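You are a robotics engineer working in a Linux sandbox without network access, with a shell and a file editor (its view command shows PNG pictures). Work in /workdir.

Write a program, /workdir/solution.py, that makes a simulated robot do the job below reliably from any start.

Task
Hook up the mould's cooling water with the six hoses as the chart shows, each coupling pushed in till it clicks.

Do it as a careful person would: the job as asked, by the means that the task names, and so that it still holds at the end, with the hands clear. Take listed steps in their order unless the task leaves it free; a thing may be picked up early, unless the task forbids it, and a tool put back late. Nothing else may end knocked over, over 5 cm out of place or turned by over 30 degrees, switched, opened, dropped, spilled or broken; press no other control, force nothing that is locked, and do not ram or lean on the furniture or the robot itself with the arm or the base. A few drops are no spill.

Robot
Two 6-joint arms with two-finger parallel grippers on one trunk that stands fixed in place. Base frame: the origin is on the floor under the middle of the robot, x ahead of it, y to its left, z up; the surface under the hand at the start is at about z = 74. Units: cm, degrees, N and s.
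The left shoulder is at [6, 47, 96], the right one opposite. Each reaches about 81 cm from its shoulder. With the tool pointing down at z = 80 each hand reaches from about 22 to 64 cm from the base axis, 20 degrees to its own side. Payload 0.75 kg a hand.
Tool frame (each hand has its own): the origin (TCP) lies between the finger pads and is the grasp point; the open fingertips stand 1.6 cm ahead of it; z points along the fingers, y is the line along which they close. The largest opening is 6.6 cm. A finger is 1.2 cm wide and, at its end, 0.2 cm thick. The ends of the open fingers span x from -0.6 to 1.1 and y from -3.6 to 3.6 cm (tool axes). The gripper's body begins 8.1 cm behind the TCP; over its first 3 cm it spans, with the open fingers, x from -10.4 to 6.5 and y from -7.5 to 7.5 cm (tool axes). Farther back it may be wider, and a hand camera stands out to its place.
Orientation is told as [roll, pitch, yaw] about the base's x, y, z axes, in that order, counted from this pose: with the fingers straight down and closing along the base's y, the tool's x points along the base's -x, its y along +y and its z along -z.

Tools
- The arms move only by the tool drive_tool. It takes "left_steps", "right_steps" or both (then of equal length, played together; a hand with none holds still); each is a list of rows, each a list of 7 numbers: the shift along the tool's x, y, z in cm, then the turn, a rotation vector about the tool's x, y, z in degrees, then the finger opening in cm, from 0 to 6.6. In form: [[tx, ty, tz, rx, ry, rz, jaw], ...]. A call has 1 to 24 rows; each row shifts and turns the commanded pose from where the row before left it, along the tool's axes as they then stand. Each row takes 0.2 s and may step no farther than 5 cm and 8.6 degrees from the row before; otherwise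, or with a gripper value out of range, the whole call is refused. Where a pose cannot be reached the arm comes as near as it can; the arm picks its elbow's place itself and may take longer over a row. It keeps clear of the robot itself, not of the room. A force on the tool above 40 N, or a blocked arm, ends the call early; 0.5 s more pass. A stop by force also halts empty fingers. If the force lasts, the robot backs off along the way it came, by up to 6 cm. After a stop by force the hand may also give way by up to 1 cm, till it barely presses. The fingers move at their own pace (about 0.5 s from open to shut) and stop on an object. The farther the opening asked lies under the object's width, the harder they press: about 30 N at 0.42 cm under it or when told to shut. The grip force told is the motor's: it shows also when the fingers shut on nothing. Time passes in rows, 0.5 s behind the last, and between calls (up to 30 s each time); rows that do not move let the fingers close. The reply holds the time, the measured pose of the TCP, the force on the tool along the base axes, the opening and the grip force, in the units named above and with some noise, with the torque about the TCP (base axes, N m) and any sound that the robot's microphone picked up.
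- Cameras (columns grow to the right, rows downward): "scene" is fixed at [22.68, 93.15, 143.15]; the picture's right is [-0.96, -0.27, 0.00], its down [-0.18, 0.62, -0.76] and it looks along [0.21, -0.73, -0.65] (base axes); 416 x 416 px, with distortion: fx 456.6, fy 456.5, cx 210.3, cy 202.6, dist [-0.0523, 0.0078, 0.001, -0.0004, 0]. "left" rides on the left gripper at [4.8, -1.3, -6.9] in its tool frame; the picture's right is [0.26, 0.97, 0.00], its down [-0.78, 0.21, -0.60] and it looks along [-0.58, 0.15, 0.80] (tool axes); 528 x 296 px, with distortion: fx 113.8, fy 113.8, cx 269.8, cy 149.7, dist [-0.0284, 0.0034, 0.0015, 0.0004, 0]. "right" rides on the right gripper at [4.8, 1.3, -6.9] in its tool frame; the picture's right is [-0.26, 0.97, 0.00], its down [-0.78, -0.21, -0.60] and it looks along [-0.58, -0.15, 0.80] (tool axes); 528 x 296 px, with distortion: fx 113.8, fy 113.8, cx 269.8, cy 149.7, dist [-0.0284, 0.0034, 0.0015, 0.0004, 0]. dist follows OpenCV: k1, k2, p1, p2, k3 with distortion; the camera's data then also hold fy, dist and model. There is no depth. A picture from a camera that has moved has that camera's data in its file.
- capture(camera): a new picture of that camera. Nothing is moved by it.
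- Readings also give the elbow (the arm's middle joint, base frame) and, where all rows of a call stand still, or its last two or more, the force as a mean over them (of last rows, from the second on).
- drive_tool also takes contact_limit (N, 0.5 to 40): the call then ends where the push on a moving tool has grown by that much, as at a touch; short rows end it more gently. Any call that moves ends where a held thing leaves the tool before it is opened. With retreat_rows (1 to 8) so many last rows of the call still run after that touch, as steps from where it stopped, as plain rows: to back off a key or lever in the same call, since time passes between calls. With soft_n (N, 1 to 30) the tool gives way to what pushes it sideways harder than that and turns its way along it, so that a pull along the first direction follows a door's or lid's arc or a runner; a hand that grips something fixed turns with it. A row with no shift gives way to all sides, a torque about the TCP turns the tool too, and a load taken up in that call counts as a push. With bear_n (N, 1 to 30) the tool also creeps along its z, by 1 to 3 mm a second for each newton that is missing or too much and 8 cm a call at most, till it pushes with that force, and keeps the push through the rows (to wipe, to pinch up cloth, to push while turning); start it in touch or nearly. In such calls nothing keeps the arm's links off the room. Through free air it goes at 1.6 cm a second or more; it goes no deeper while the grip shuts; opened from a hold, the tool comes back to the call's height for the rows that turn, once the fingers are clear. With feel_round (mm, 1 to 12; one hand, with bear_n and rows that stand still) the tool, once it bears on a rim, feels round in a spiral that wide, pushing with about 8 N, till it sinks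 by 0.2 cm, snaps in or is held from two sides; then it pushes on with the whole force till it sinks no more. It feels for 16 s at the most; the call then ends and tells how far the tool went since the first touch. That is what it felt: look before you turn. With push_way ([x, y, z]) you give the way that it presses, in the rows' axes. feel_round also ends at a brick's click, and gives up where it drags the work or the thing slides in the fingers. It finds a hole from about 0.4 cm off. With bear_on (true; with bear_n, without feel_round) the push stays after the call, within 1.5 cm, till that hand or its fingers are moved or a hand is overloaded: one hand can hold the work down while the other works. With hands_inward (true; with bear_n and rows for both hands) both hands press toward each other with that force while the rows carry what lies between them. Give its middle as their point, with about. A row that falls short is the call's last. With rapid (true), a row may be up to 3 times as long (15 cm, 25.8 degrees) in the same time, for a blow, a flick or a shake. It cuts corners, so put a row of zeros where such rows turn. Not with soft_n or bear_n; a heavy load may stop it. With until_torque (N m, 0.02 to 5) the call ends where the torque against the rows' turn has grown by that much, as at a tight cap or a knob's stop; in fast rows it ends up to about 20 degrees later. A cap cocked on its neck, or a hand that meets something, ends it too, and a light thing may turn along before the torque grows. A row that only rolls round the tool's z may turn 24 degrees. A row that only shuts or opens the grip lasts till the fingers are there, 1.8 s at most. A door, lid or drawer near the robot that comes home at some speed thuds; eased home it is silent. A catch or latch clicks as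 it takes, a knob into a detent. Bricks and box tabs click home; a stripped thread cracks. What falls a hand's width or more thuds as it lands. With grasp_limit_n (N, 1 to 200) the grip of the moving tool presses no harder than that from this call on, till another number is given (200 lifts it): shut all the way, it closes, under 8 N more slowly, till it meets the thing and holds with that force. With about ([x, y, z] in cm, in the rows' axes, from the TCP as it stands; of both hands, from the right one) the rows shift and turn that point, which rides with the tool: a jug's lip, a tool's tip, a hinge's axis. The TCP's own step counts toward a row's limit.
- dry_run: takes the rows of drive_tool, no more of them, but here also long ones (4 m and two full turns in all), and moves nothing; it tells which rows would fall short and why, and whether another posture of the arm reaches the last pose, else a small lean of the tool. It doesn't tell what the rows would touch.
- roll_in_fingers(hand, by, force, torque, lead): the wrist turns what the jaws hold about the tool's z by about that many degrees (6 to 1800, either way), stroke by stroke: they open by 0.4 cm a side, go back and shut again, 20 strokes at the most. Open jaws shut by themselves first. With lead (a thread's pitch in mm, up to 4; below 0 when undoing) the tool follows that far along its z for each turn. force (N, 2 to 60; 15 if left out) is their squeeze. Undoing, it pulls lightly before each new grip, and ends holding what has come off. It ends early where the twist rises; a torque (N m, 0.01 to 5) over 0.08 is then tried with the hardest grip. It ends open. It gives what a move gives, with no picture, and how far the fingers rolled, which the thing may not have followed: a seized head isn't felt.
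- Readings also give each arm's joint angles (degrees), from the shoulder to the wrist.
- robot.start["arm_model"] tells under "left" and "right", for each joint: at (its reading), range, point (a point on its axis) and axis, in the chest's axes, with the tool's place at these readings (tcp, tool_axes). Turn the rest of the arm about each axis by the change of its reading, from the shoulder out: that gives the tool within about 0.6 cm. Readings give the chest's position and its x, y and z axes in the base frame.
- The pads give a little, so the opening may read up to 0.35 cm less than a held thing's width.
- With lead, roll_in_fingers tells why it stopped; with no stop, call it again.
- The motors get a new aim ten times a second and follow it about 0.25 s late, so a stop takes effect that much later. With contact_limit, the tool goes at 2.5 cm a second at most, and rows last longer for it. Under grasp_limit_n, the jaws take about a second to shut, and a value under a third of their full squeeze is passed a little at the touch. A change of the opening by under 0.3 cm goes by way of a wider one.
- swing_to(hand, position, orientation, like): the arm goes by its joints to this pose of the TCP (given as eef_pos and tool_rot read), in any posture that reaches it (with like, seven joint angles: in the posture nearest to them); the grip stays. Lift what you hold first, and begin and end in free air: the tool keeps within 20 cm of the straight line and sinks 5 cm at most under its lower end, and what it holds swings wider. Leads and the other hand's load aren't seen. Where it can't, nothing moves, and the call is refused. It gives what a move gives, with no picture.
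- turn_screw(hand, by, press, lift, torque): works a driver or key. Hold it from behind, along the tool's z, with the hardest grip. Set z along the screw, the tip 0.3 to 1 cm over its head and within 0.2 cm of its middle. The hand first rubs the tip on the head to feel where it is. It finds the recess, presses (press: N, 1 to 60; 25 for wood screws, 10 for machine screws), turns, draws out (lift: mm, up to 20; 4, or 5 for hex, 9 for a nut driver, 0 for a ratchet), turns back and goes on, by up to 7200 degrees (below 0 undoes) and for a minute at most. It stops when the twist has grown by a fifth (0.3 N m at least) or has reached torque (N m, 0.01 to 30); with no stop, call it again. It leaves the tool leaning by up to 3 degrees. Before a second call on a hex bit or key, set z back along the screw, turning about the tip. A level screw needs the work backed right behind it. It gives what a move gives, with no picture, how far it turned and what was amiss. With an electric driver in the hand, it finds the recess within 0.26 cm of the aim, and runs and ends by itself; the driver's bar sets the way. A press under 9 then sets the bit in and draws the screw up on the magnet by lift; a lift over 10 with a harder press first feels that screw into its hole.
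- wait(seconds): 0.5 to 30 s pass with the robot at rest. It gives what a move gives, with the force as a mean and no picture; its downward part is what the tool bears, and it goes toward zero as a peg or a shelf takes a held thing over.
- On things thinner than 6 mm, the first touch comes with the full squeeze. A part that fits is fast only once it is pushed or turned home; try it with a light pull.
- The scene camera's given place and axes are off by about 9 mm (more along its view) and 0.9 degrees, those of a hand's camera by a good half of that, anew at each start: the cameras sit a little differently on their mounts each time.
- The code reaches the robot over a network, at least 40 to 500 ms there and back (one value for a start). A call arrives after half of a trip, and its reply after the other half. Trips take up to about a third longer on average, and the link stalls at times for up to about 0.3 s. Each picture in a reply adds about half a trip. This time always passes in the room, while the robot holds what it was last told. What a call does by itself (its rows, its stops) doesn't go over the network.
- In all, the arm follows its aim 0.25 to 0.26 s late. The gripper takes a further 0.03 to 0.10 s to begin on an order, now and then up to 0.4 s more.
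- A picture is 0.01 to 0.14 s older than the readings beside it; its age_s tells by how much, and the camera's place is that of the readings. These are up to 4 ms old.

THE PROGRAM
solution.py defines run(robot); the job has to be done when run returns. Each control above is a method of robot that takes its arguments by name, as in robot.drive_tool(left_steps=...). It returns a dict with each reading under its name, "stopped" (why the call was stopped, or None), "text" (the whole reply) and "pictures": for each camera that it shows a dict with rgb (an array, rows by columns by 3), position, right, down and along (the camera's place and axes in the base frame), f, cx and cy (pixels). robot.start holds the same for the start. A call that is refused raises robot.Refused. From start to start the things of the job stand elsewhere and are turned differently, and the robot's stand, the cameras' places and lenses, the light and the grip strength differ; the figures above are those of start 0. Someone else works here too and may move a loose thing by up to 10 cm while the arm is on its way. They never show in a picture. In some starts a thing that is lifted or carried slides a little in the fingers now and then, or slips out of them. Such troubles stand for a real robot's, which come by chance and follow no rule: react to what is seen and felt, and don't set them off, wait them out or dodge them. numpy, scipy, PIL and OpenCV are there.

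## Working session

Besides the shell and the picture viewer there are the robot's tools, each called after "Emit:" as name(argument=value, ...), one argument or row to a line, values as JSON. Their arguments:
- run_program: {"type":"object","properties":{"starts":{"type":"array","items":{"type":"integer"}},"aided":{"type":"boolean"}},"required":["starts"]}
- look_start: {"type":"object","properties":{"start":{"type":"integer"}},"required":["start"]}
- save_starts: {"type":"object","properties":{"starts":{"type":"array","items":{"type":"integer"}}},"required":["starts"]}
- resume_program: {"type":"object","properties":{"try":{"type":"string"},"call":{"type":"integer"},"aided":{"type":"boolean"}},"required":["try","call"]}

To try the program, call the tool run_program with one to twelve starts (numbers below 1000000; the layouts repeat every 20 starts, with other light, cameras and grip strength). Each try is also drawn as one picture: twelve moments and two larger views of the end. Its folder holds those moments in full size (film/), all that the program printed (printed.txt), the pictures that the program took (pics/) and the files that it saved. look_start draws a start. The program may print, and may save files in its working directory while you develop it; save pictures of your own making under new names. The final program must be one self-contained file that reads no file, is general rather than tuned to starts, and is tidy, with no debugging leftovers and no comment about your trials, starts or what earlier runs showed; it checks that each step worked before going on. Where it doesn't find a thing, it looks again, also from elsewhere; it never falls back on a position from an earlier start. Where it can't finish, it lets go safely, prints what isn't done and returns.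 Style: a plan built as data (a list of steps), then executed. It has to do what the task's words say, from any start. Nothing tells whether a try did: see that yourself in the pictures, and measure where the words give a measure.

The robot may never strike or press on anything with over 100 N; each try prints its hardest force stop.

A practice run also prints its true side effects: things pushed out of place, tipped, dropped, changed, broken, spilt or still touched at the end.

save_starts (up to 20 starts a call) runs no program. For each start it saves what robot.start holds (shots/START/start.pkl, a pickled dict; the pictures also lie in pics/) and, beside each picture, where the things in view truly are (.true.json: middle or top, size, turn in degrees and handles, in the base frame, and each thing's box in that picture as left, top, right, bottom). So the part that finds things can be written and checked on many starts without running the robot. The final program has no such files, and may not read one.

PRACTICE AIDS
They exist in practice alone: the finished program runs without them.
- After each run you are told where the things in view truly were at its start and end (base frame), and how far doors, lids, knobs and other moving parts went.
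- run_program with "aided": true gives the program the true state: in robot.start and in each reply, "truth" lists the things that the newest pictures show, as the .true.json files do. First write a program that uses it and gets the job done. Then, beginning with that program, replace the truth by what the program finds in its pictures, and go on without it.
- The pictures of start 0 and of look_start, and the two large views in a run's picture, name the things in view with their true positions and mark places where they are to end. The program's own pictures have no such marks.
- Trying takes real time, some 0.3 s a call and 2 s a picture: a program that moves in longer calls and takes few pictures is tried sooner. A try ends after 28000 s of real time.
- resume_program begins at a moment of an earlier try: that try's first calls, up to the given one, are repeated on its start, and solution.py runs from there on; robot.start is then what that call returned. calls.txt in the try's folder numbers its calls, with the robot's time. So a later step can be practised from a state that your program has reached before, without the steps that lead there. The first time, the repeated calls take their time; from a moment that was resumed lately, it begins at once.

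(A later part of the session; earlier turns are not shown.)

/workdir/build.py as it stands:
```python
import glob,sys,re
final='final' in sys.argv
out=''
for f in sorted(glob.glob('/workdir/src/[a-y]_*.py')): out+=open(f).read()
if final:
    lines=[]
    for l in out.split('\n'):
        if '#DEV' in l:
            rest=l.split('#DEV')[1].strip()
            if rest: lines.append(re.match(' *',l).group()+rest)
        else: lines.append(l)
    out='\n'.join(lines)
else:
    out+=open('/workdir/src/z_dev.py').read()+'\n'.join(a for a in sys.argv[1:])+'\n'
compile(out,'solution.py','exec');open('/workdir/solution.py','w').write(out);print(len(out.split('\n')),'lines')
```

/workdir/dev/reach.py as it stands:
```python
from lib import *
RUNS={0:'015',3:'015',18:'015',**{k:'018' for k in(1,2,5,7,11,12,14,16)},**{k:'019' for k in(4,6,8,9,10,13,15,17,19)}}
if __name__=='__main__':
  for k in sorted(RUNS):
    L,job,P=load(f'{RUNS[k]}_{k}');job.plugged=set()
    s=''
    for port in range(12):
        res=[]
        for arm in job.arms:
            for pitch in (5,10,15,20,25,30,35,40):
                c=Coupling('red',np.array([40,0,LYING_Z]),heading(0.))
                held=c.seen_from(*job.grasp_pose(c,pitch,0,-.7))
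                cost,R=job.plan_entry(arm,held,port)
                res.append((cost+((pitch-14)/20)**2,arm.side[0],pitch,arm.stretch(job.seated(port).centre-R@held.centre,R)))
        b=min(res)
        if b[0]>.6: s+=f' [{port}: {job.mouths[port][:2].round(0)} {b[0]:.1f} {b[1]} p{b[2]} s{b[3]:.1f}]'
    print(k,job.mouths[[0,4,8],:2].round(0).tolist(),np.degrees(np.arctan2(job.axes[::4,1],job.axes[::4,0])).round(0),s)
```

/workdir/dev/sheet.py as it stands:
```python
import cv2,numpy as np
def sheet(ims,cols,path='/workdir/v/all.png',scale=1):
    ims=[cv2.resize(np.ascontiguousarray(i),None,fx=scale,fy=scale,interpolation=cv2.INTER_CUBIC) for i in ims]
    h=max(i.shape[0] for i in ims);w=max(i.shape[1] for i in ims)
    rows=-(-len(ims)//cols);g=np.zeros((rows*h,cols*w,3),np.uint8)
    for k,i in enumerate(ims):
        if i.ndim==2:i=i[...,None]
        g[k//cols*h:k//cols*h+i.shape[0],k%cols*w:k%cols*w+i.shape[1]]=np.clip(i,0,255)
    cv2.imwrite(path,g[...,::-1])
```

Emit:
run_program(
  starts=[200,201,202,203,204,205,206,207,208,209],
)

```text
start 200: the program ran to its end; ended at 673 s after 417 calls; force stops 0; side effects: none; picture: runs/029_start200/film.png
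truly, at the start (base frame, cm): black hose middle [46.5, 57.3, 74.6]; hose coupling middle [56.1, 57.3, 74.9], turned -112.0 degrees; hose coupling middle [53.4, 50.6, 74.9], turned -112.0 degrees; red hose middle [34.3, 38.8, 74.6]; hose coupling middle [44.6, 39.0, 74.9], turned -109.0 degrees; hose coupling middle [42.2, 32.2, 74.9], turned -109.0 degrees; blue hose middle [33.0, 19.2, 74.6]; hose coupling middle [45.4, 17.9, 74.9], turned -113.0 degrees; hose coupling middle [42.7, 11.3, 74.9], turned -113.0 degrees; blue hose middle [26.4, 3.1, 74.6]; hose coupling middle [38.8, 4.0, 74.9], turned -103.0 degrees; hose coupling middle [37.3, -3.0, 74.9], turned -102.0 degrees; red hose middle [29.7, -9.9, 74.6]; hose coupling middle [39.8, -8.4, 74.9], turned -102.0 degrees; hose coupling middle [38.4, -15.4, 74.9], turned -102.0 degrees; black hose middle [33.9, -29.4, 74.6]
truly, at the end (base frame, cm): black hose middle [47.1, 37.5, 77.7]; hose coupling middle [56.5, 40.2, 78.2], turned -98.0 degrees; hose coupling middle [55.2, 32.1, 78.2], turned -99.0 degrees; red hose middle [43.2, 21.1, 77.5]; hose coupling middle [53.9, 23.4, 78.2], turned -98.0 degrees; hose coupling middle [51.4, 16.3, 78.2], turned -91.0 degrees; blue hose middle [41.6, 21.2, 77.0]; hose coupling middle [54.6, 27.4, 78.2], turned -96.0 degrees; hose coupling middle [51.4, 12.2, 78.2], turned -93.0 degrees; blue hose middle [40.8, 0.9, 76.7]; hose coupling middle [51.4, 7.9, 78.1], turned -89.0 degrees; hose coupling middle [52.8, -8.0, 78.1], turned -116.0 degrees; red hose middle [43.9, 0.5, 76.8]; hose coupling middle [51.4, 3.8, 78.2], turned -93.0 degrees; hose coupling middle [54.7, -4.3, 78.1], turned -111.0 degrees; black hose middle [41.0, -11.6, 77.4]
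All six hoses are connected.

start 201: the program ran to its end; ended at 784 s after 453 calls; force stops 0; side effects: none; picture: runs/029_start201/film.png
truly, at the start (base frame, cm): black hose middle [44.6, 43.2, 74.6]; hose coupling middle [50.5, 50.7, 74.9], turned -60.0 degrees; hose coupling middle [54.1, 44.5, 74.9], turned -60.0 degrees; red hose middle [31.5, 18.7, 74.6]; hose coupling middle [40.1, 24.4, 74.9], turned -77.0 degrees; hose coupling middle [41.7, 17.4, 74.9], turned -77.0 degrees; blue hose middle [33.2, 2.7, 74.6]; hose coupling middle [42.6, 11.0, 74.9], turned -65.0 degrees; hose coupling middle [45.6, 4.5, 74.9], turned -65.0 degrees; blue hose middle [31.6, -2.0, 75.3]; hose coupling middle [42.8, -0.1, 75.0], turned 112.0 degrees; hose coupling middle [43.2, -2.9, 75.1], turned 72.0 degrees; red hose middle [38.7, -18.2, 74.6]; hose coupling middle [49.1, -18.7, 74.9], turned -113.0 degrees; hose coupling middle [46.0, -25.7, 74.9], turned -115.0 degrees; black hose middle [35.8, -37.7, 74.6]
truly, at the end (base frame, cm): black hose middle [40.5, 28.4, 77.7]; hose coupling middle [49.4, 32.3, 78.2], turned -91.0 degrees; hose coupling middle [49.3, 24.2, 78.2], turned -91.0 degrees; red hose middle [40.7, 10.3, 77.4]; hose coupling middle [49.1, 15.3, 78.2], turned -90.0 degrees; hose coupling middle [51.4, 6.4, 78.2], turned -91.0 degrees; blue hose middle [38.9, 10.3, 77.1]; hose coupling middle [49.1, 19.4, 78.2], turned -89.0 degrees; hose coupling middle [51.4, 2.2, 78.2], turned -93.0 degrees; blue hose middle [41.3, -12.3, 77.7]; hose coupling middle [53.7, -19.2, 78.2], turned 102.0 degrees; hose coupling middle [51.4, -2.2, 78.1], turned 93.0 degrees; red hose middle [42.6, -12.2, 77.6]; hose coupling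 middle [51.4, -6.4, 78.2], turned -87.0 degrees; hose coupling middle [52.6, -15.2, 78.2], turned -76.0 degrees; black hose middle [47.6, -30.1, 77.7]
All six hoses are connected.

start 202: the program ran to its end; ended at 1828 s after 907 calls; force stops 0; side effects: none; picture: runs/029_start202/film.png
truly, at the start (base frame, cm): black hose middle [35.3, 23.4, 74.6]; hose coupling middle [44.8, 24.1, 74.9], turned -108.0 degrees; hose coupling middle [42.6, 17.2, 74.9], turned -108.0 degrees; red hose middle [34.9, 3.0, 74.6]; hose coupling middle [41.7, 10.6, 74.9], turned -62.0 degrees; hose coupling middle [45.1, 4.3, 74.9], turned -62.0 degrees; blue hose middle [31.9, -10.7, 74.6]; hose coupling middle [43.3, -5.7, 74.9], turned -83.0 degrees; hose coupling middle [44.2, -12.9, 74.9], turned -83.0 degrees; blue hose middle [42.2, -16.1, 76.4]; hose coupling middle [53.7, -19.8, 74.9], turned -125.0 degrees; hose coupling middle [49.6, -25.7, 74.9], turned -125.0 degrees; red hose middle [30.3, -27.7, 74.6]; hose coupling middle [38.7, -21.7, 74.9], turned -75.0 degrees; hose coupling middle [40.5, -28.7, 74.9], turned -75.0 degrees; black hose middle [41.4, -39.0, 74.6]
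truly, at the end (base frame, cm): black hose middle [47.9, 8.2, 77.8]; hose coupling middle [55.0, 15.0, 78.1], turned -71.0 degrees; red hose middle [49.0, -4.5, 77.2]; hose coupling middle [60.3, -0.9, 78.1], turned -76.0 degrees; hose coupling middle [56.4, -8.7, 78.2], turned -90.0 degrees; blue hose middle [44.0, -11.8, 78.2]; hose coupling middle [54.1, -14.8, 75.6], turned -132.0 degrees; hose coupling middle [56.1, -12.9, 78.1], turned -87.0 degrees; blue hose middle [46.8, -3.7, 77.1]; hose coupling middle [58.8, 2.9, 78.1], turned -73.0 degrees; hose coupling middle [53.4, 0.4, 75.0], turned -38.0 degrees; red hose middle [48.0, -25.7, 77.7]; hose coupling middle [56.2, -21.3, 78.1], turned -90.0 degrees; hose coupling middle [58.8, -29.4, 78.2], turned -100.0 degrees; black hose middle [47.4, -40.1, 78.3]; hose coupling middle [55.1, -45.8, 78.2], turned 77.0 degrees
Not connected: SUPPLY 2, IN 2

start 203: the program ran to its end; ended at 766 s after 474 calls; force stops 0; side effects: none; picture: runs/029_start203/film.png
truly, at the start (base frame, cm): black hose middle [42.5, 46.8, 74.6]; hose coupling middle [51.7, 49.6, 74.9], turned -96.0 degrees; hose coupling middle [51.0, 42.4, 74.9], turned -95.0 degrees; red hose middle [30.2, 17.5, 74.6]; hose coupling middle [39.4, 22.2, 74.9], turned -84.0 degrees; hose coupling middle [40.2, 15.0, 74.9], turned -84.0 degrees; blue hose middle [26.6, 8.5, 74.6]; hose coupling middle [38.9, 10.5, 74.9], turned -98.0 degrees; hose coupling middle [38.0, 3.4, 74.9], turned -98.0 degrees; blue hose middle [27.8, -3.0, 74.6]; hose coupling middle [40.3, -3.0, 74.9], turned -107.0 degrees; hose coupling middle [38.2, -9.9, 74.9], turned -107.0 degrees; red hose middle [36.9, -15.2, 74.6]; hose coupling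 middle [46.9, -12.6, 74.9], turned -96.0 degrees; hose coupling middle [46.1, -19.8, 74.9], turned -96.0 degrees; black hose middle [37.6, -35.0, 74.6]
truly, at the end (base frame, cm): black hose middle [40.8, 25.9, 77.8]; hose coupling middle [48.7, 31.5, 78.2], turned -79.0 degrees; hose coupling middle [50.2, 23.5, 78.2], turned -80.0 degrees; red hose middle [42.1, 10.0, 77.5]; hose coupling middle [51.9, 14.8, 78.2], turned -80.0 degrees; hose coupling middle [51.4, 6.3, 78.2], turned -90.0 degrees; blue hose middle [39.7, 9.9, 77.0]; hose coupling middle [51.1, 18.9, 78.2], turned -78.0 degrees; hose coupling middle [51.3, 2.2, 78.1], turned -93.0 degrees; blue hose middle [39.6, -10.5, 77.1]; hose coupling middle [51.3, -2.2, 78.2], turned -86.0 degrees; hose coupling middle [50.5, -19.5, 78.2], turned -93.0 degrees; red hose middle [41.4, -10.6, 77.5]; hose coupling middle [51.4, -6.3, 78.2], turned -90.0 degrees; hose coupling middle [50.6, -15.4, 78.2], turned -91.0 degrees; black hose middle [41.6, -28.2, 77.7]
All six hoses are connected.

start 204: the program ran to its end; ended at 697 s after 428 calls; force stops 0; side effects: none; picture: runs/029_start204/film.png
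truly, at the start (base frame, cm): black hose middle [35.5, 23.4, 74.6]; hose coupling middle [42.7, 29.7, 74.9], turned -71.0 degrees; hose coupling middle [45.1, 23.0, 74.9], turned -70.0 degrees; red hose middle [41.6, 13.1, 74.6]; hose coupling middle [51.5, 15.8, 74.9], turned -96.0 degrees; hose coupling middle [50.8, 8.6, 74.9], turned -95.0 degrees; blue hose middle [31.9, 5.3, 74.6]; hose coupling middle [44.2, 3.0, 74.9], turned -117.0 degrees; hose coupling middle [40.9, -3.4, 74.9], turned -117.0 degrees; blue hose middle [34.0, -18.3, 74.6]; hose coupling middle [44.8, -12.0, 74.9], turned -77.0 degrees; hose coupling middle [46.4, -19.0, 74.9], turned -76.0 degrees; red hose middle [35.5, -32.2, 74.6]; hose coupling middle [43.9, -26.3, 74.9], turned -76.0 degrees; hose coupling middle [45.7, -33.3, 74.9], turned -76.0 degrees; black hose middle [34.9, -47.2, 74.6]
truly, at the end (base frame, cm): black hose middle [46.6, 16.7, 77.7]; hose coupling middle [55.7, 20.3, 78.2], turned -93.0 degrees; hose coupling middle [55.2, 12.2, 78.2], turned -94.0 degrees; red hose middle [43.6, 1.0, 77.4]; hose coupling middle [54.7, 3.4, 78.2], turned -94.0 degrees; hose coupling middle [51.3, -3.6, 78.2], turned -91.0 degrees; blue hose middle [41.7, 1.0, 76.9]; hose coupling middle [54.9, 7.5, 78.2], turned -91.0 degrees; hose coupling middle [51.4, -7.8, 78.2], turned -93.0 degrees; blue hose middle [38.9, -18.4, 77.1]; hose coupling middle [51.4, -12.1, 78.2], turned -89.0 degrees; hose coupling middle [49.7, -26.1, 78.2], turned -92.0 degrees; red hose middle [40.9, -18.7, 77.4]; hose coupling middle [51.4, -16.2, 78.1], turned -92.0 degrees; hose coupling middle [49.7, -22.1, 78.2], turned -89.0 degrees; black hose middle [40.8, -34.8, 77.7]
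All six hoses are connected.

start 205: the program ran to its end; ended at 649 s after 414 calls; force stops 0; side effects: none; picture: runs/029_start205/film.png
truly, at the start (base frame, cm): black hose middle [29.3, 29.6, 74.6]; hose coupling middle [37.5, 34.6, 74.9], turned -81.0 degrees; hose coupling middle [38.6, 27.5, 74.9], turned -81.0 degrees; red hose middle [28.3, 17.1, 74.6]; hose coupling middle [38.2, 20.2, 74.9], turned -93.0 degrees; hose coupling middle [37.8, 13.0, 74.9], turned -93.0 degrees; blue hose middle [27.0, -3.8, 74.9]; hose coupling middle [33.3, 6.7, 74.9], turned -47.0 degrees; hose coupling middle [36.8, 3.3, 74.9], turned -38.0 degrees; blue hose middle [31.1, -5.4, 75.3]; hose coupling middle [38.1, -15.2, 75.0], turned -160.0 degrees; hose coupling middle [35.6, -16.3, 74.9], turned -141.0 degrees; red hose middle [23.9, -32.5, 74.6]; hose coupling middle [30.7, -24.7, 74.9], turned -61.0 degrees; hose coupling middle [34.1, -31.0, 74.9], turned -61.0 degrees; black hose middle [35.0, -38.8, 74.6]
truly, at the end (base frame, cm): black hose middle [39.7, 24.6, 77.7]; hose coupling middle [49.0, 27.6, 78.2], turned -97.0 degrees; hose coupling middle [48.0, 19.5, 78.2], turned -97.0 degrees; red hose middle [37.1, 6.6, 77.6]; hose coupling middle [46.9, 10.7, 78.2], turned -96.0 degrees; hose coupling middle [46.4, 1.4, 78.2], turned -92.0 degrees; blue hose middle [35.6, 6.6, 77.1]; hose coupling middle [47.4, 14.7, 78.2], turned -94.0 degrees; hose coupling middle [46.4, -2.8, 78.2], turned -93.0 degrees; blue hose middle [36.2, -15.9, 77.6]; hose coupling middle [49.0, -22.4, 78.2], turned 93.0 degrees; hose coupling middle [46.4, -7.2, 78.2], turned 92.0 degrees; red hose middle [38.0, -15.8, 77.6]; hose coupling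 middle [46.4, -11.3, 78.2], turned -90.0 degrees; hose coupling middle [48.6, -18.3, 78.2], turned -84.0 degrees; black hose middle [41.1, -32.0, 77.7]
All six hoses are connected.

start 206: the program ran to its end; ended at 759 s after 426 calls; force stops 0; side effects: none; picture: runs/029_start206/film.png
truly, at the start (base frame, cm): black hose middle [35.9, 41.2, 74.6]; hose coupling middle [45.4, 42.6, 74.9], turned -104.0 degrees; hose coupling middle [43.7, 35.6, 74.9], turned -104.0 degrees; red hose middle [33.3, 21.2, 74.6]; hose coupling middle [42.6, 25.7, 74.9], turned -85.0 degrees; hose coupling middle [43.3, 18.6, 74.9], turned -85.0 degrees; blue hose middle [26.3, 12.1, 74.6]; hose coupling middle [38.8, 11.6, 74.9], turned -109.0 degrees; hose coupling middle [36.4, 4.8, 74.9], turned -109.0 degrees; blue hose middle [30.5, -7.5, 74.6]; hose coupling middle [41.2, -1.0, 74.9], turned -76.0 degrees; hose coupling middle [43.0, -8.0, 74.9], turned -75.0 degrees; red hose middle [28.7, -20.0, 74.6]; hose coupling middle [38.9, -18.3, 74.9], turned -101.0 degrees; hose coupling middle [37.5, -25.4, 74.9], turned -101.0 degrees; black hose middle [26.0, -33.8, 74.6]
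truly, at the end (base frame, cm): black hose middle [43.4, 27.0, 77.7]; hose coupling middle [51.8, 31.8, 78.2], turned -85.0 degrees; hose coupling middle [52.6, 23.6, 78.2], turned -86.0 degrees; red hose middle [42.8, 10.9, 77.3]; hose coupling middle [53.3, 14.9, 78.1], turned -86.0 degrees; hose coupling middle [51.4, 6.3, 78.1], turned -90.0 degrees; blue hose middle [40.6, 10.7, 76.9]; hose coupling middle [52.8, 18.9, 78.1], turned -83.0 degrees; hose coupling middle [51.3, 2.2, 78.2], turned -93.0 degrees; blue hose middle [39.6, -9.3, 76.9]; hose coupling middle [51.4, -2.2, 78.1], turned -88.0 degrees; hose coupling middle [50.6, -18.5, 78.2], turned -106.0 degrees; red hose middle [42.0, -9.5, 77.4]; hose coupling middle [51.4, -6.2, 78.2], turned -92.0 degrees; hose coupling middle [51.7, -14.6, 78.1], turned -103.0 degrees; black hose middle [39.8, -24.6, 77.7]
All six hoses are connected.

start 207: the program ran to its end; ended at 643 s after 405 calls; force stops 0; side effects: none; picture: runs/029_start207/film.png
truly, at the start (base frame, cm): black hose middle [52.2, 34.9, 74.6]; hose coupling middle [59.6, 41.0, 74.9], turned -73.0 degrees; hose coupling middle [61.7, 34.2, 74.9], turned -72.0 degrees; red hose middle [37.1, 14.5, 74.6]; hose coupling middle [47.3, 16.0, 74.9], turned -102.0 degrees; hose coupling middle [45.8, 9.0, 74.9], turned -102.0 degrees; blue hose middle [32.1, -0.5, 74.6]; hose coupling middle [44.6, -0.2, 74.9], turned -106.0 degrees; hose coupling middle [42.6, -7.2, 74.9], turned -106.0 degrees; blue hose middle [34.4, -18.7, 74.6]; hose coupling middle [46.4, -15.3, 74.9], turned -91.0 degrees; hose coupling middle [46.3, -22.5, 74.9], turned -91.0 degrees; red hose middle [27.8, -30.1, 74.6]; hose coupling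 middle [36.2, -24.2, 74.9], turned -76.0 degrees; hose coupling middle [38.0, -31.2, 74.9], turned -76.0 degrees; black hose middle [34.7, -44.1, 74.6]
truly, at the end (base frame, cm): black hose middle [44.4, 17.0, 77.7]; hose coupling middle [53.6, 20.3, 78.2], turned -95.0 degrees; hose coupling middle [52.8, 12.2, 78.2], turned -96.0 degrees; red hose middle [44.8, -1.3, 77.4]; hose coupling middle [52.0, 3.3, 78.2], turned -94.0 degrees; hose coupling middle [56.4, -3.7, 78.2], turned -89.0 degrees; blue hose middle [43.0, -0.9, 76.9]; hose coupling middle [52.4, 7.4, 78.2], turned -93.0 degrees; hose coupling middle [56.4, -7.8, 78.1], turned -92.0 degrees; blue hose middle [42.9, -17.9, 77.0]; hose coupling middle [56.4, -12.1, 78.2], turned -90.0 degrees; hose coupling middle [52.2, -26.7, 78.2], turned -95.0 degrees; red hose middle [45.0, -18.1, 77.4]; hose coupling middle [56.4, -16.3, 78.2], turned -90.0 degrees; hose coupling middle [52.4, -22.6, 78.2], turned -92.0 degrees; black hose middle [43.1, -35.1, 77.7]
All six hoses are connected.

start 208: the program ran to its end; ended at 695 s after 430 calls; force stops 0; side effects: none; picture: runs/029_start208/film.png
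truly, at the start (base frame, cm): black hose middle [46.5, 33.5, 74.6]; hose coupling middle [53.6, 39.8, 74.9], turned -71.0 degrees; hose coupling middle [56.0, 33.0, 74.9], turned -71.0 degrees; red hose middle [35.4, 21.4, 74.6]; hose coupling middle [45.4, 18.9, 74.9], turned -124.0 degrees; hose coupling middle [41.3, 13.0, 74.9], turned -124.0 degrees; blue hose middle [29.3, 5.2, 74.6]; hose coupling middle [41.7, 6.8, 74.9], turned -99.0 degrees; hose coupling middle [40.5, -0.3, 74.9], turned -99.0 degrees; blue hose middle [34.7, -9.4, 74.6]; hose coupling middle [46.7, -6.0, 74.9], turned -91.0 degrees; hose coupling middle [46.6, -13.2, 74.9], turned -91.0 degrees; red hose middle [35.7, -21.5, 74.6]; hose coupling middle [46.0, -20.9, 74.9], turned -107.0 degrees; hose coupling middle [43.9, -27.8, 74.9], turned -107.0 degrees; black hose middle [45.8, -50.8, 74.6]
truly, at the end (base frame, cm): black hose middle [46.0, 22.0, 77.7]; hose coupling middle [54.8, 26.3, 78.2], turned -89.0 degrees; hose coupling middle [54.9, 18.1, 78.2], turned -90.0 degrees; red hose middle [46.1, 4.6, 77.8]; hose coupling middle [55.0, 9.3, 78.2], turned -89.0 degrees; hose coupling middle [56.4, 1.3, 78.2], turned -89.0 degrees; blue hose middle [44.2, 4.9, 76.9]; hose coupling middle [54.9, 13.4, 78.2], turned -87.0 degrees; hose coupling middle [56.4, -2.8, 78.1], turned -92.0 degrees; blue hose middle [43.5, -13.2, 77.0]; hose coupling middle [56.4, -7.1, 78.1], turned -89.0 degrees; hose coupling middle [53.6, -21.4, 78.2], turned -94.0 degrees; red hose middle [45.6, -13.4, 77.5]; hose coupling middle [56.4, -11.3, 78.2], turned -90.0 degrees; hose coupling middle [53.8, -17.3, 78.2], turned -92.0 degrees; black hose middle [44.5, -29.9, 77.6]
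All six hoses are connected.

start 209: the program ran to its end; ended at 740 s after 451 calls; force stops 0; side effects: none; picture: runs/029_start209/film.png
truly, at the start (base frame, cm): black hose middle [36.8, 38.9, 74.6]; hose coupling middle [46.1, 41.2, 74.9], turned -98.0 degrees; hose coupling middle [45.1, 34.0, 74.9], turned -98.0 degrees; red hose middle [38.4, 26.6, 74.6]; hose coupling middle [48.6, 27.8, 74.9], turned -104.0 degrees; hose coupling middle [46.9, 20.8, 74.9], turned -104.0 degrees; blue hose middle [37.3, 15.6, 74.6]; hose coupling middle [49.6, 13.6, 74.9], turned -116.0 degrees; hose coupling middle [46.4, 7.1, 74.9], turned -116.0 degrees; blue hose middle [34.3, -6.0, 74.6]; hose coupling middle [45.9, -1.2, 74.9], turned -84.0 degrees; hose coupling middle [46.6, -8.4, 74.9], turned -84.0 degrees; red hose middle [34.0, -18.5, 74.6]; hose coupling middle [43.7, -14.8, 74.9], turned -90.0 degrees; hose coupling middle [43.7, -22.0, 74.9], turned -90.0 degrees; black hose middle [31.4, -32.7, 74.6]
truly, at the end (base frame, cm): black hose middle [46.1, 29.1, 77.6]; hose coupling middle [54.5, 34.1, 78.2], turned -84.0 degrees; hose coupling middle [55.3, 25.9, 78.2], turned -85.0 degrees; red hose middle [46.7, 13.9, 77.6]; hose coupling middle [56.3, 17.2, 78.2], turned -85.0 degrees; hose coupling middle [56.4, 11.3, 78.2], turned -90.0 degrees; blue hose middle [44.5, 13.7, 77.0]; hose coupling middle [55.8, 21.3, 78.2], turned -83.0 degrees; hose coupling middle [56.4, 7.2, 78.1], turned -92.0 degrees; blue hose middle [43.4, -5.4, 77.0]; hose coupling middle [56.4, 2.8, 78.2], turned -87.0 degrees; hose coupling middle [53.0, -14.4, 78.2], turned -86.0 degrees; red hose middle [45.1, -5.1, 77.4]; hose coupling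 middle [56.4, -1.3, 78.1], turned -90.0 degrees; hose coupling middle [52.5, -10.3, 78.2], turned -85.0 degrees; black hose middle [45.4, -24.3, 77.6]
All six hoses are connected.
```

```bash
cd /workdir && ls runs/029_start202/pics | wc -l && ls runs/029_start202/pics | head -8 && head -5 runs/029_start202/calls.txt | cut -c1-200 && python3 build.py
```

```text
556
000_left.json
000_left.png
000_right.json
000_right.png
000_scene.json
000_scene.png
004_left.json
004_left.png
1 3.0 s drive_tool
2 6.4 s drive_tool
3 6.7 s capture
4 10.2 s drive_tool
5 10.6 s capture
1879 lines
```

View /workdir/runs/029_start202/film.png

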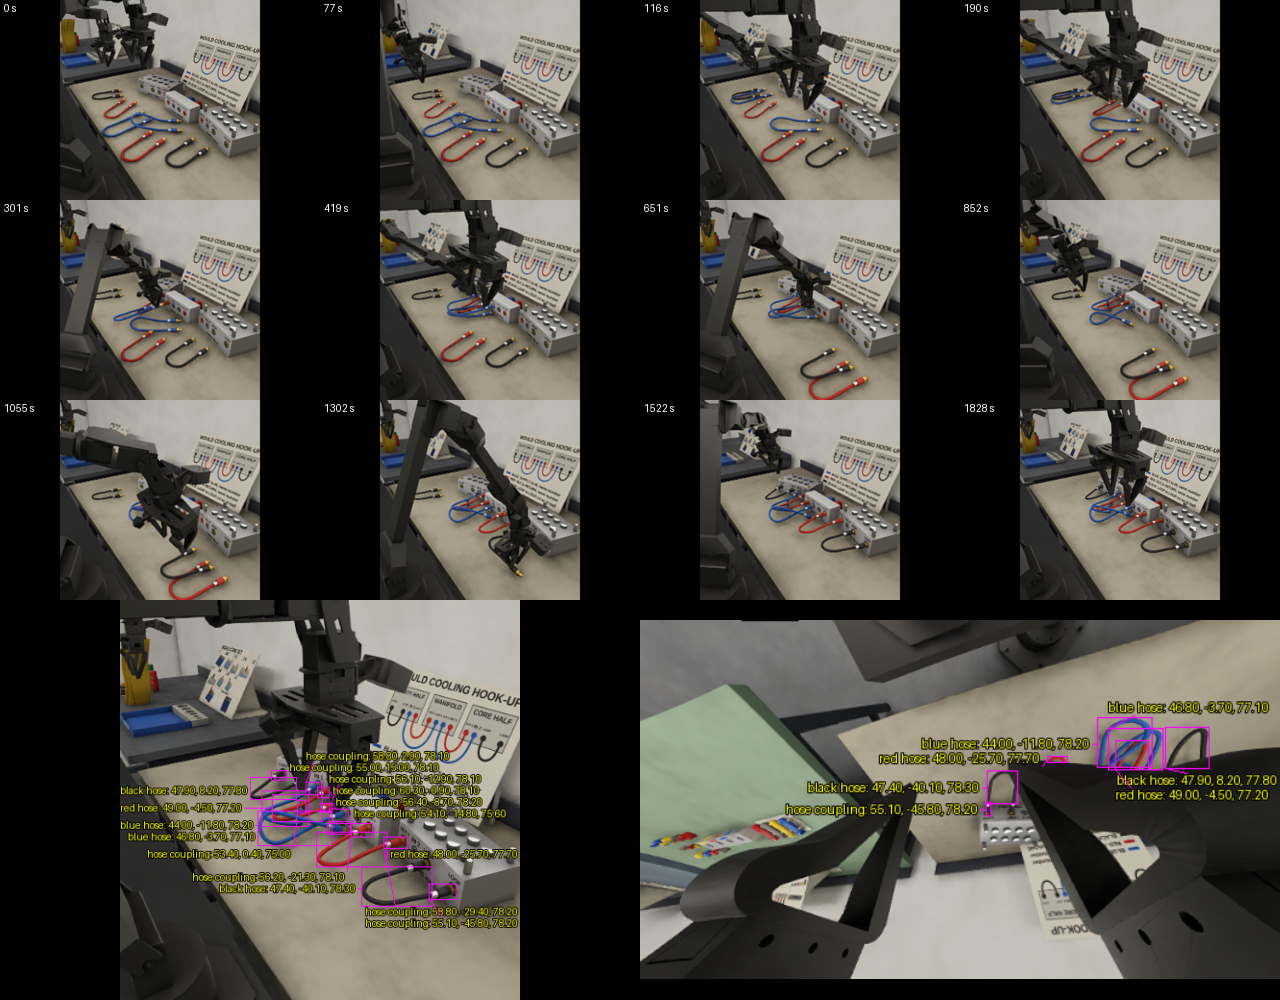

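Emit:
run_program(
  starts=[202,162],
  aided=true,
)

```text
start 202: the program ran to its end; ended at 2041 s after 977 calls; force stops 1, the hardest at 53 N; side effects: none; picture: runs/030_start202/film.png
truly, at the start (base frame, cm): black hose middle [35.3, 23.4, 74.6]; hose coupling middle [44.8, 24.1, 74.9], turned -108.0 degrees; hose coupling middle [42.6, 17.2, 74.9], turned -108.0 degrees; red hose middle [34.9, 3.0, 74.6]; hose coupling middle [41.7, 10.6, 74.9], turned -62.0 degrees; hose coupling middle [45.1, 4.3, 74.9], turned -62.0 degrees; blue hose middle [31.9, -10.7, 74.6]; hose coupling middle [43.3, -5.7, 74.9], turned -83.0 degrees; hose coupling middle [44.2, -12.9, 74.9], turned -83.0 degrees; blue hose middle [42.2, -16.1, 76.4]; hose coupling middle [53.7, -19.8, 74.9], turned -125.0 degrees; hose coupling middle [49.6, -25.7, 74.9], turned -125.0 degrees; red hose middle [30.3, -27.7, 74.6]; hose coupling middle [38.7, -21.7, 74.9], turned -75.0 degrees; hose coupling middle [40.5, -28.7, 74.9], turned -75.0 degrees; black hose middle [41.4, -39.0, 74.6]
truly, at the end (base frame, cm): black hose middle [48.0, 8.3, 77.6]; hose coupling middle [55.0, 15.0, 78.1], turned -71.0 degrees; red hose middle [49.1, -4.7, 76.3]; blue hose middle [42.7, -11.4, 76.8]; hose coupling middle [51.4, -2.6, 75.1], turned -65.0 degrees; hose coupling middle [56.4, -13.0, 78.1], turned -88.0 degrees; blue hose middle [31.9, -56.3, 75.8]; hose coupling middle [44.1, -54.7, 75.0], turned -91.0 degrees; hose coupling middle [32.7, -48.6, 75.0], turned -1.0 degrees; red hose middle [48.2, -25.5, 77.2]; hose coupling middle [56.4, -21.3, 78.1], turned -90.0 degrees; hose coupling middle [58.9, -29.3, 78.1], turned -100.0 degrees; black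 hose middle [47.4, -39.8, 77.7]; hose coupling middle [56.9, -37.9, 78.2], turned -102.0 degrees; hose coupling middle [55.1, -45.7, 78.1], turned -104.0 degrees
Not connected: IN 1, SUPPLY 2, IN 2

start 162: the program ran to its end; ended at 788 s after 461 calls; force stops 0; side effects: none; picture: runs/030_start162/film.png
truly, at the start (base frame, cm): black hose middle [35.3, 23.3, 74.6]; hose coupling middle [44.8, 24.1, 74.9], turned -108.0 degrees; hose coupling middle [42.6, 17.2, 74.9], turned -108.0 degrees; red hose middle [34.9, 3.0, 74.6]; hose coupling middle [41.7, 10.6, 74.9], turned -62.0 degrees; hose coupling middle [45.1, 4.3, 74.9], turned -62.0 degrees; blue hose middle [31.9, -10.8, 74.6]; hose coupling middle [43.3, -5.7, 74.9], turned -83.0 degrees; hose coupling middle [44.2, -12.9, 74.9], turned -83.0 degrees; blue hose middle [42.2, -16.1, 76.4]; hose coupling middle [53.7, -19.9, 74.9], turned -125.0 degrees; hose coupling middle [49.6, -25.7, 74.9], turned -125.0 degrees; red hose middle [30.3, -27.7, 74.6]; hose coupling middle [38.6, -21.7, 74.9], turned -75.0 degrees; hose coupling middle [40.5, -28.7, 74.9], turned -75.0 degrees; black hose middle [41.4, -39.0, 74.6]
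truly, at the end (base frame, cm): black hose middle [48.0, 8.3, 77.8]; hose coupling middle [55.0, 15.1, 78.2], turned -72.0 degrees; hose coupling middle [57.6, 7.3, 78.3], turned -72.0 degrees; red hose middle [49.1, -4.8, 76.5]; hose coupling middle [60.4, -0.9, 78.1], turned -76.0 degrees; hose coupling middle [56.3, -8.8, 78.2], turned -88.0 degrees; blue hose middle [44.6, -7.7, 76.5]; hose coupling middle [56.6, -2.4, 75.0], turned -84.0 degrees; hose coupling middle [56.4, -12.8, 78.2], turned -92.0 degrees; blue hose middle [45.8, -24.9, 78.8]; hose coupling middle [56.4, -17.2, 78.2], turned -89.0 degrees; hose coupling middle [58.0, -33.3, 78.2], turned -104.0 degrees; red hose middle [48.1, -25.4, 77.5]; hose coupling middle [56.4, -21.3, 78.2], turned -91.0 degrees; hose coupling middle [58.9, -29.4, 78.2], turned -101.0 degrees; black hose middle [47.4, -39.8, 77.6]
Not connected: IN 1
```

```bash
cd /workdir/dev && python3 sum.py 030_162 | cut -c1-200; python3 sum.py 030_202 | cut -c1-200 | head -40; python3 sum.py 028_142 | cut -c1-200 | head -16; cat show.py
```

```text
## 030_162
69 c30 p13 L1 >P l k2.0 p25 r-20
108 c47 p17 L2 >4 r k0.9 p30 r6 t8 h30 h30 P25@1.1!
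149 c75 p22 L1 >3 l k4.2 p25 r-28 h27 E5.48 h28 P23@1.3!
207 c106 p28 L2 >T l k0.0 p15
232 c119 p31 L1 >5 r k1.0 p25 r12 t9 h25 h25 SWEEP [-0.   4.   4.5] P23@1.3!
316 c165 p43 L8 >P r k0.0 p15
344 c180 p47 L1 >P r k0.0 p15
371 c194 p51 L2 >6 r k1.3 p15 r6 t14 h-11 E8.49 FAIL
401 c210 p55 L1 >6 r k0.0 p15 t11 h10 h10 P23@1.3!
440 c236 p60 L1 >9 r k0.0 p15 h16 h16 P23@1.2!
479 c264 p66 L2 >7 r k0.0 p15 t5 h16 h17 SWEEP [-0.01  8.    4.5 ] P23@1.3!
525 c293 p71 L1 >8 r k0.1 p20 h22 h23 P23@1.2!
565 c322 p77 L2 >10 r k0.0 p15 t8 h16 h16?0.62 P23@1.3!
608 c351 p82 L1 >11 r k1.4 p20 h21 h21?0.64 P25@1.4!
649 c380 p87 L2 >1 l k0.3 p20 t7 h21 h21 P23@1.4!
691 c407 p92 L1 >0 l k0.2 p20 h20 h21 P23@1.3! EMPTY 2 EMPTY 2 EMPTY 2 EMPTY 2 L 7
## 030_202
88 c36 p16 L2 >P l k2.8 p15 r-28
132 c53 p20 L2 >4 r k0.9 p30 r6 t8 h29 h30 P23@1.6!
182 c81 p25 L1 >3 l k4.0 p25 r-28 h26 E5.51 h26 P23@1.4!
248 c113 p31 L2 >T l k0.3 p15 NO-near(p33)
265 c120 p34 L1 >T l k2.1 p15 s-2.65 w0.01
290 c131 p37 L1 >T l k1.4 p15 s-1.20 down[-0.31, 0.04, 0.05] w0.00
320 c146 p42 L1 >T l k0.0 p15
348 c159 p45 L1 >5 r k1.9 p25 r12 t8 h26 h25 SWEEP [-0.01  4.    4.5 ] P19@1.4!
426 c195 p52 L3 >2 r k2.6 p35 r6 h18,?0.67 E25.00 FAIL
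456 c209 p56 L1 >2 l k2.0 p25 r-20 h25 h24 P23@1.4!
537 c251 p68 L4 >P r k0.0 p15
578 c272 p75 L1 >P r k0.0 p15
628 c300 p86 L3 >T r k6.0 p10 r36 Xc308<stopped in row 21 (right hand): he>
703 c336 p99 L11 >T l k1.5 p15 r-20 Xc349<stopped in row 6 (left hand): held>
752 c357 p105 L1 >T l k0.2 p5
794 c376 p111 L1 >T l k0.2 p5 Xc388<['heard: thud']>
842 c396 p117 L1 >T l k0.2 p5 Xc409<['heard: thud']>
888 c416 p123 L1 >T l k0.2 p5 Xc428<['heard: thud']>
932 c435 p129 L1 >T l k0.5 p5 r-6 down[0.32, 0.22, -0.25] Xc443<['heard: pop']>
964 c448 p132 L1 >T l k0.0 p15
993 c461 p135 L1 >T r k0.4 p20
1028 c475 p138 L1 >T r k0.0 p15 EMPTY 6 EMPTY 7 EMPTY 8 EMPTY 9 EMPTY 10 EMPTY 11 EMPTY 0 EMPTY 1 EMPTY 2 EMPTY 6 EMPTY 7 EMPTY 8 EMPTY 9 EMPTY 10 EMPTY 11 EMPTY 0 EMPTY 1 EMPTY 2 EMPTY 6 EMPTY 7 EMPT
1086 c502 p148 L1 >P r k0.0 p15
1140 c529 p158 L2 >T r k0.0 p15
1168 c543 p161 L1 >7 r k1.1 p15 s-1.20 t8 h17 h18 P23@1.4!
1213 c569 p166 L1 >8 r k0.0 p15 h16 h16 P23@1.5!
1260 c597 p171 L1 >P r k2.5 p10 RESYNC [ 0.65 -0.67 -2.36 -1.53  4.01  0.58]
1294 c612 p175 L2 >10 r k0.0 p15 t8 h16 h17 P23@1.5!
1340 c639 p180 L1 >11 r k1.2 p20 h19 h19 P23@1.4!
1387 c667 p185 L2 >1 l k0.3 p20 t7 h20 h20?0.62 P23@1.5!
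1433 c693 p190 L1 >0 l k0.3 p15 r-6 h16?0.61 h15?0.63 P25@1.4! EMPTY 6 EMPTY 9 EMPTY 2 EMPTY 6 EMPTY 9 EMPTY 2 EMPTY 6
1494 c727 p198 L1 >2 r k10.4 p30 r6 s-7.00 down[-0.1, 0.13, 0.35] w0.73 FAIL
1531 c743 p202 L2 >2 r k10.1 p20 s-7.00 down[-0.07, 0.12, 0.33] w0.65 FAIL
1563 c757 p205 L1 >2 r k11.1 p25 s-5.50 NO-near(p207) down[0.23, 0.09, 0.55] w0.78 FAIL
1587 c769 p208 L1 >2 r k12.5 p15 s-7.00 w0.61 FAIL
1612 c781 p211 L1 >2 l k10.3 p20 r-28 down[-0.26, -0.42, 0.84] w0.00 FAIL
1718 c831 p231 L13 >T r k0.5 p5 r6 down[-0.04, 0.19, 0.41] Xc841<stopped in row 16 (right hand): he>
1763 c853 p237 L4 >T r k0.0 p15
1795 c866 p240 L1 >T r k1.8 p15 s-2.65 down[-0.11, 0.29, 0.35] w0.00
## 028_142
71 c30 p13 L1 >P l k2.0 p25 r-20
110 c48 p17 L2 >4 r k1.3 p30 r12 down[0.23, 0.28, 0.66] t8 h31 h31,?0.65 P25@1.4!
154 c79 p22 L1 >3 l k4.1 p25 r-28 h26 E5.52 h27 P23@1.2!
213 c112 p28 L2 >T l k0.3 p15
238 c126 p31 L1 >T l k0.0 p15
262 c139 p34 L1 >5 r k2.0 p15 r12 t ASTRAY FAIL
299 c156 p38 L1 >5 r k0.6 p25 r6 down[-0.1, 0.04, 0.52] t ASTRAY FAIL
331 c172 p42 L1 >5 r k1.6 p20 r6 s-1.20 down[-0.11, 0.07, 0.47] t12 h21 h21 SWEEP [-0.04  4.    4.5 ] P23@1.4!
378 c204 p47 L1 >2 r k11.5 p15 s-7.00 NO-near(p49) FAIL
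391 c211 p50 L1 >2 r k11.3 p15 s-5.50 down[0.51, 0.17, 1.3] w0.01 FAIL
408 c222 p53 L1 >2 r k13.3 p15 s-7.00 NO-near(p55) down[0.18, 0.13, 0.58] w0.77 FAIL
428 c234 p56 L1 >2 r k15.4 p35 r12 k16.4 p35 r-20 down[0.06, 0.41, 0.63] h34 E8.29 FAIL
459 c251 p61 L1 >2 l k4.1 p20 r-28 s-1.20 h20 E2.05 h20 P23@1.4!
508 c281 p66 L1 >P r k0.0 p15
535 c296 p70 L1 >P r k0.0 p15
from lib import *
# show.py run:pic[:k] ... draws found couplings
ims=[];cache={}
for a in sys.argv[1:]:
    w=a.split(':');run=w[0]
    if run not in cache: cache[run]=load(run)
    L,job,P=cache[run]
    for n in w[1].split(','):
        v=getview(job,P[int(n)])
        cs=find_couplings(v,w[2].split(',') if len(w)>2 else HOSE_LENGTH,v.tp+[6,0,0],24) if len(w)<3 or w[2] else []
        ims.append(draw(v,cs,k=2,box=(20,270,110,420),text=f'{run} p{n} {v.tag}'))
sheet(ims,2 if len(ims)<5 else 3,scale=.75)
```

```bash
cd /workdir/dev && grep -E ' p(3[4-9]|4[0-2]) ' ../runs/030_start162/notes.txt | grep -E 'doubt|choices' | grep -v -E 'doubt \[(d|a)' | cut -c1-420; python3 show.py 030_162:34,35,36,37,38,39:blue
```

```text
283 c149 p36 choices []
291 c152 p37 choices []
300 c155 p38 doubt [u(47.39 -24.34 75.89 y-50 r4 f0.64), u(53.13 -18.94 76.03 y-46 r4 f0.63), u(56.62 -13.16 78.20 y0 r0 f1.00)] [[84.46  4.53 69.28] [ 4.53 84.46 48.82] [69.28 48.82 84.48]] [[-0.04 -1.72 -3.42] [ 3.06 -0.11 -2.4 ] [ 1.96  2.01  0.11]]
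300 c155 p38 choices []
303 c157 p39 doubt [u(53.57 -18.86 75.87 y-47 r3 f0.60), u(56.62 -13.16 78.20 y0 r0 f1.00)] [[84.46 53.65] [53.65 84.46]] [[-0.2  -2.25] [ 1.98  0.2 ]]
303 c157 p39 choices []
306 c159 p40 choices []
309 c161 p41 doubt [u(47.71 -24.78 75.64 y-49 r1 f0.70), u(54.34 -19.42 74.86 y-45 r3 f0.67), u(56.62 -13.16 78.20 y0 r0 f1.00)] [[84.46  2.78  4.02] [ 2.78  6.07  5.7 ] [ 4.02  5.7   8.87]] [[ 0.2  -3.07 -2.27] [ 3.12  3.05  3.88] [-5.06 -3.98 -3.08]]
309 c161 p41 choices []
312 c163 p42 choices []
```

View /workdir/v/all.png

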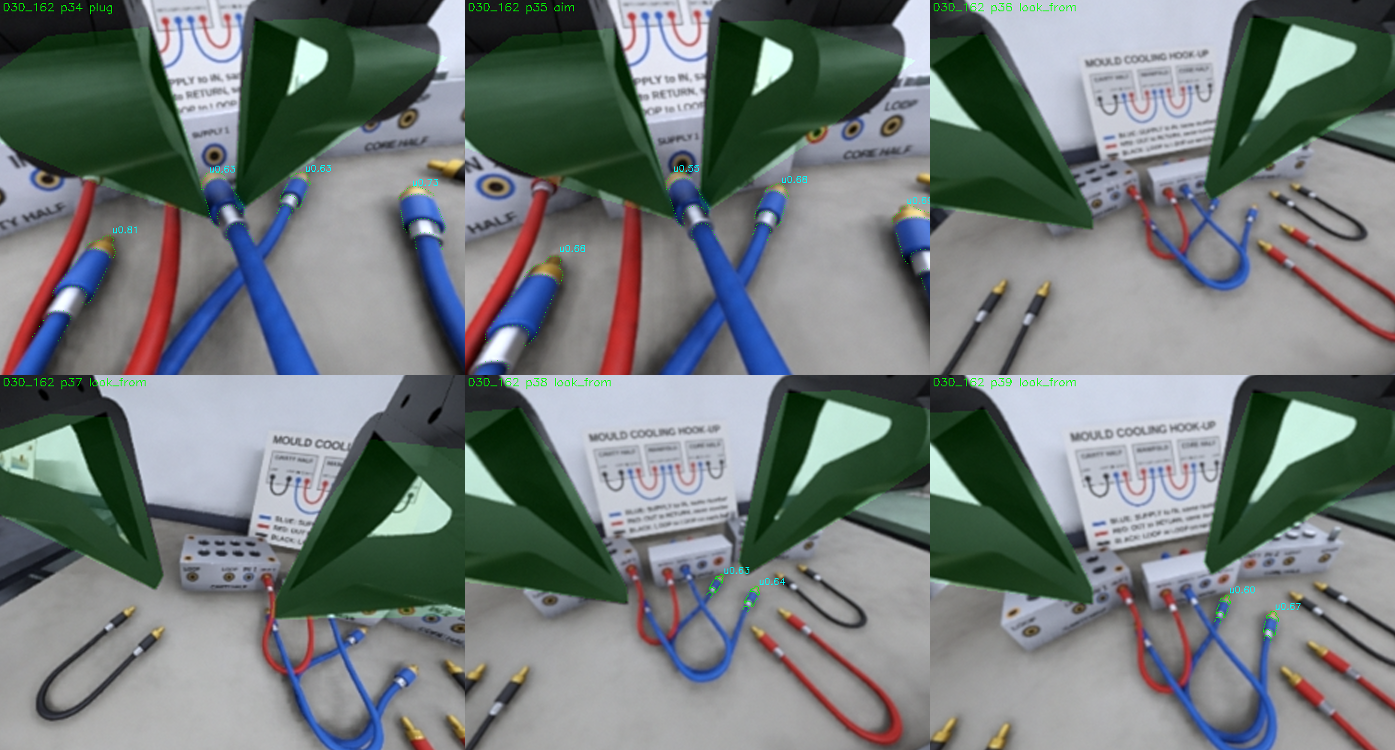

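```bash
cd /workdir/dev && cat lib.py | head -60 && cat plans.py && ls ../runs | grep -E 'start(2|22|42|62|82|102|122)$' | tr '\n' ' '
```

```text
import glob,pickle,sys,time
sys.path.insert(0,'/workdir/dev')
for f in sorted(glob.glob('/workdir/src/[a-z]_*.py')): exec(compile(open(f).read(),f,'exec'))
from sheet import sheet
LAST['quiet']=1
np.set_printoptions(precision=2,suppress=True,linewidth=200)
def rawview(pic,r,side):
    v=View(pic,np.array(r[side+'_eef_pos']),euler('xyz',r[side+'_tool_rot'])@FINGERS_DOWN,r[side+'_grip_width'])
    v.tp,v.tR,v.w=v.hand_p,v.hand_R,v.width
    return v
def mask(v):
    for s in(-1,1): v.hide(v.tp+finger_corners(v.w,s)@v.tR.T)
def draw(v,cs=(),k=2,box=None,pts=(),text=''):
    im=np.clip(v.rgb*165,0,255);im[v.free==0,1]+=30
    im=np.clip(cv2.resize(im[::-1,::-1],None,fx=k,fy=k,interpolation=cv2.INTER_CUBIC),0,255).astype(np.uint8)
    px=lambda P:np.round((np.array([527.5,295.5])-v.pixel(P))*k-.5).astype(int)
    for c in cs:
        R=frame_along(c.axis);P=coupling_outline(c.colour,(v.p-c.centre)@R)[0]@R.T+c.centre
        for u in px(P): cv2.circle(im,tuple(map(int,u)),0 if k<3 else 1,(0,255,0),-1)
        cv2.putText(im,f'{c.colour[2]}{c.found:.2f}',tuple(map(int,px(c.centre+4*c.axis))),0,.4,(0,255,255))
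    for P in pts:
        for u in px(np.array(P)): cv2.circle(im,tuple(map(int,u)),1,(255,0,255),-1)
    if box: im=im[int(box[0]*k):int(box[1]*k),int(box[2]*k):int(box[3]*k)].copy()
    cv2.putText(im,text,(3,14),0,.5,(0,255,0))
    return im
def truths(T):
    return [(np.array(t['centre']),heading(np.radians(t['yaw']+90),np.radians(t.get('tilt',90)-90))) for t in T if t['name']=='hose coupling']
class FakeRobot: pass
def load(run):
    d=glob.glob(f'/workdir/runs/{run.replace("_","_start")}')[0]
    L,st,_=pickle.load(open(d+'/log.pkl','rb'))
    return L,mkjob(st),[l for l in L if l[0]=='pic']
def mkjob(st):
    job=Job.__new__(Job);job.bench=_bench(st);job.mouths,job.axes=st['mouths'],st['axes']
    job.arms=[Arm.__new__(Arm) for _ in(0,1)]
    for a,d in zip(job.arms,st['arms']): vars(a).update(d)
    return job
def getview(job,l):
    arm=job.arms[l[1]=='right']
    v=arm.correct(View(l[2],*l[3]));v.tp,v.tR=arm.pose(v.joints);v.truth=truths(l[5] or []);v.tag=l[6];v.arm=arm;return v
from reach import *
import io,contextlib
for k in ([int(a) for a in sys.argv[1:]] or sorted(RUNS)):
    L,job,P=load(f'{RUNS[k]}_{k}');b=job.bench;b.plugged=set();b.loose=[];t=time.time()
    with contextlib.redirect_stdout(io.StringIO()): plan=make_plan(b,job.arms)
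    s=f'{k:2d} {time.time()-t:.0f}s'
    for _,p,o in plan[1:12:3]:
        s+=f' | L{b.landing_cost(p,b.plugged):.1f}'+' S'*int(b.sweep(p,b.plugged).any())+(lambda d:f' d{d:.0f}' if d<-.5 else '')(b.detour(p,b.plugged)@b.axes[p])+f' {p}>{o}'
        b.plugged|={p,o}
    s=s.ljust(72)
    for half in CHART:
        B,R=map(ports_of,half[:2])
        s+=' | BF %.1f'%min(b.landing_cost(p,B) for p in R)+' RF %.1f'%min(b.landing_cost(p,R) for p in B)
    print(s,flush=True)
018_start2 020_start22 022_start42 023_start62 024_start102 026_start122 
```

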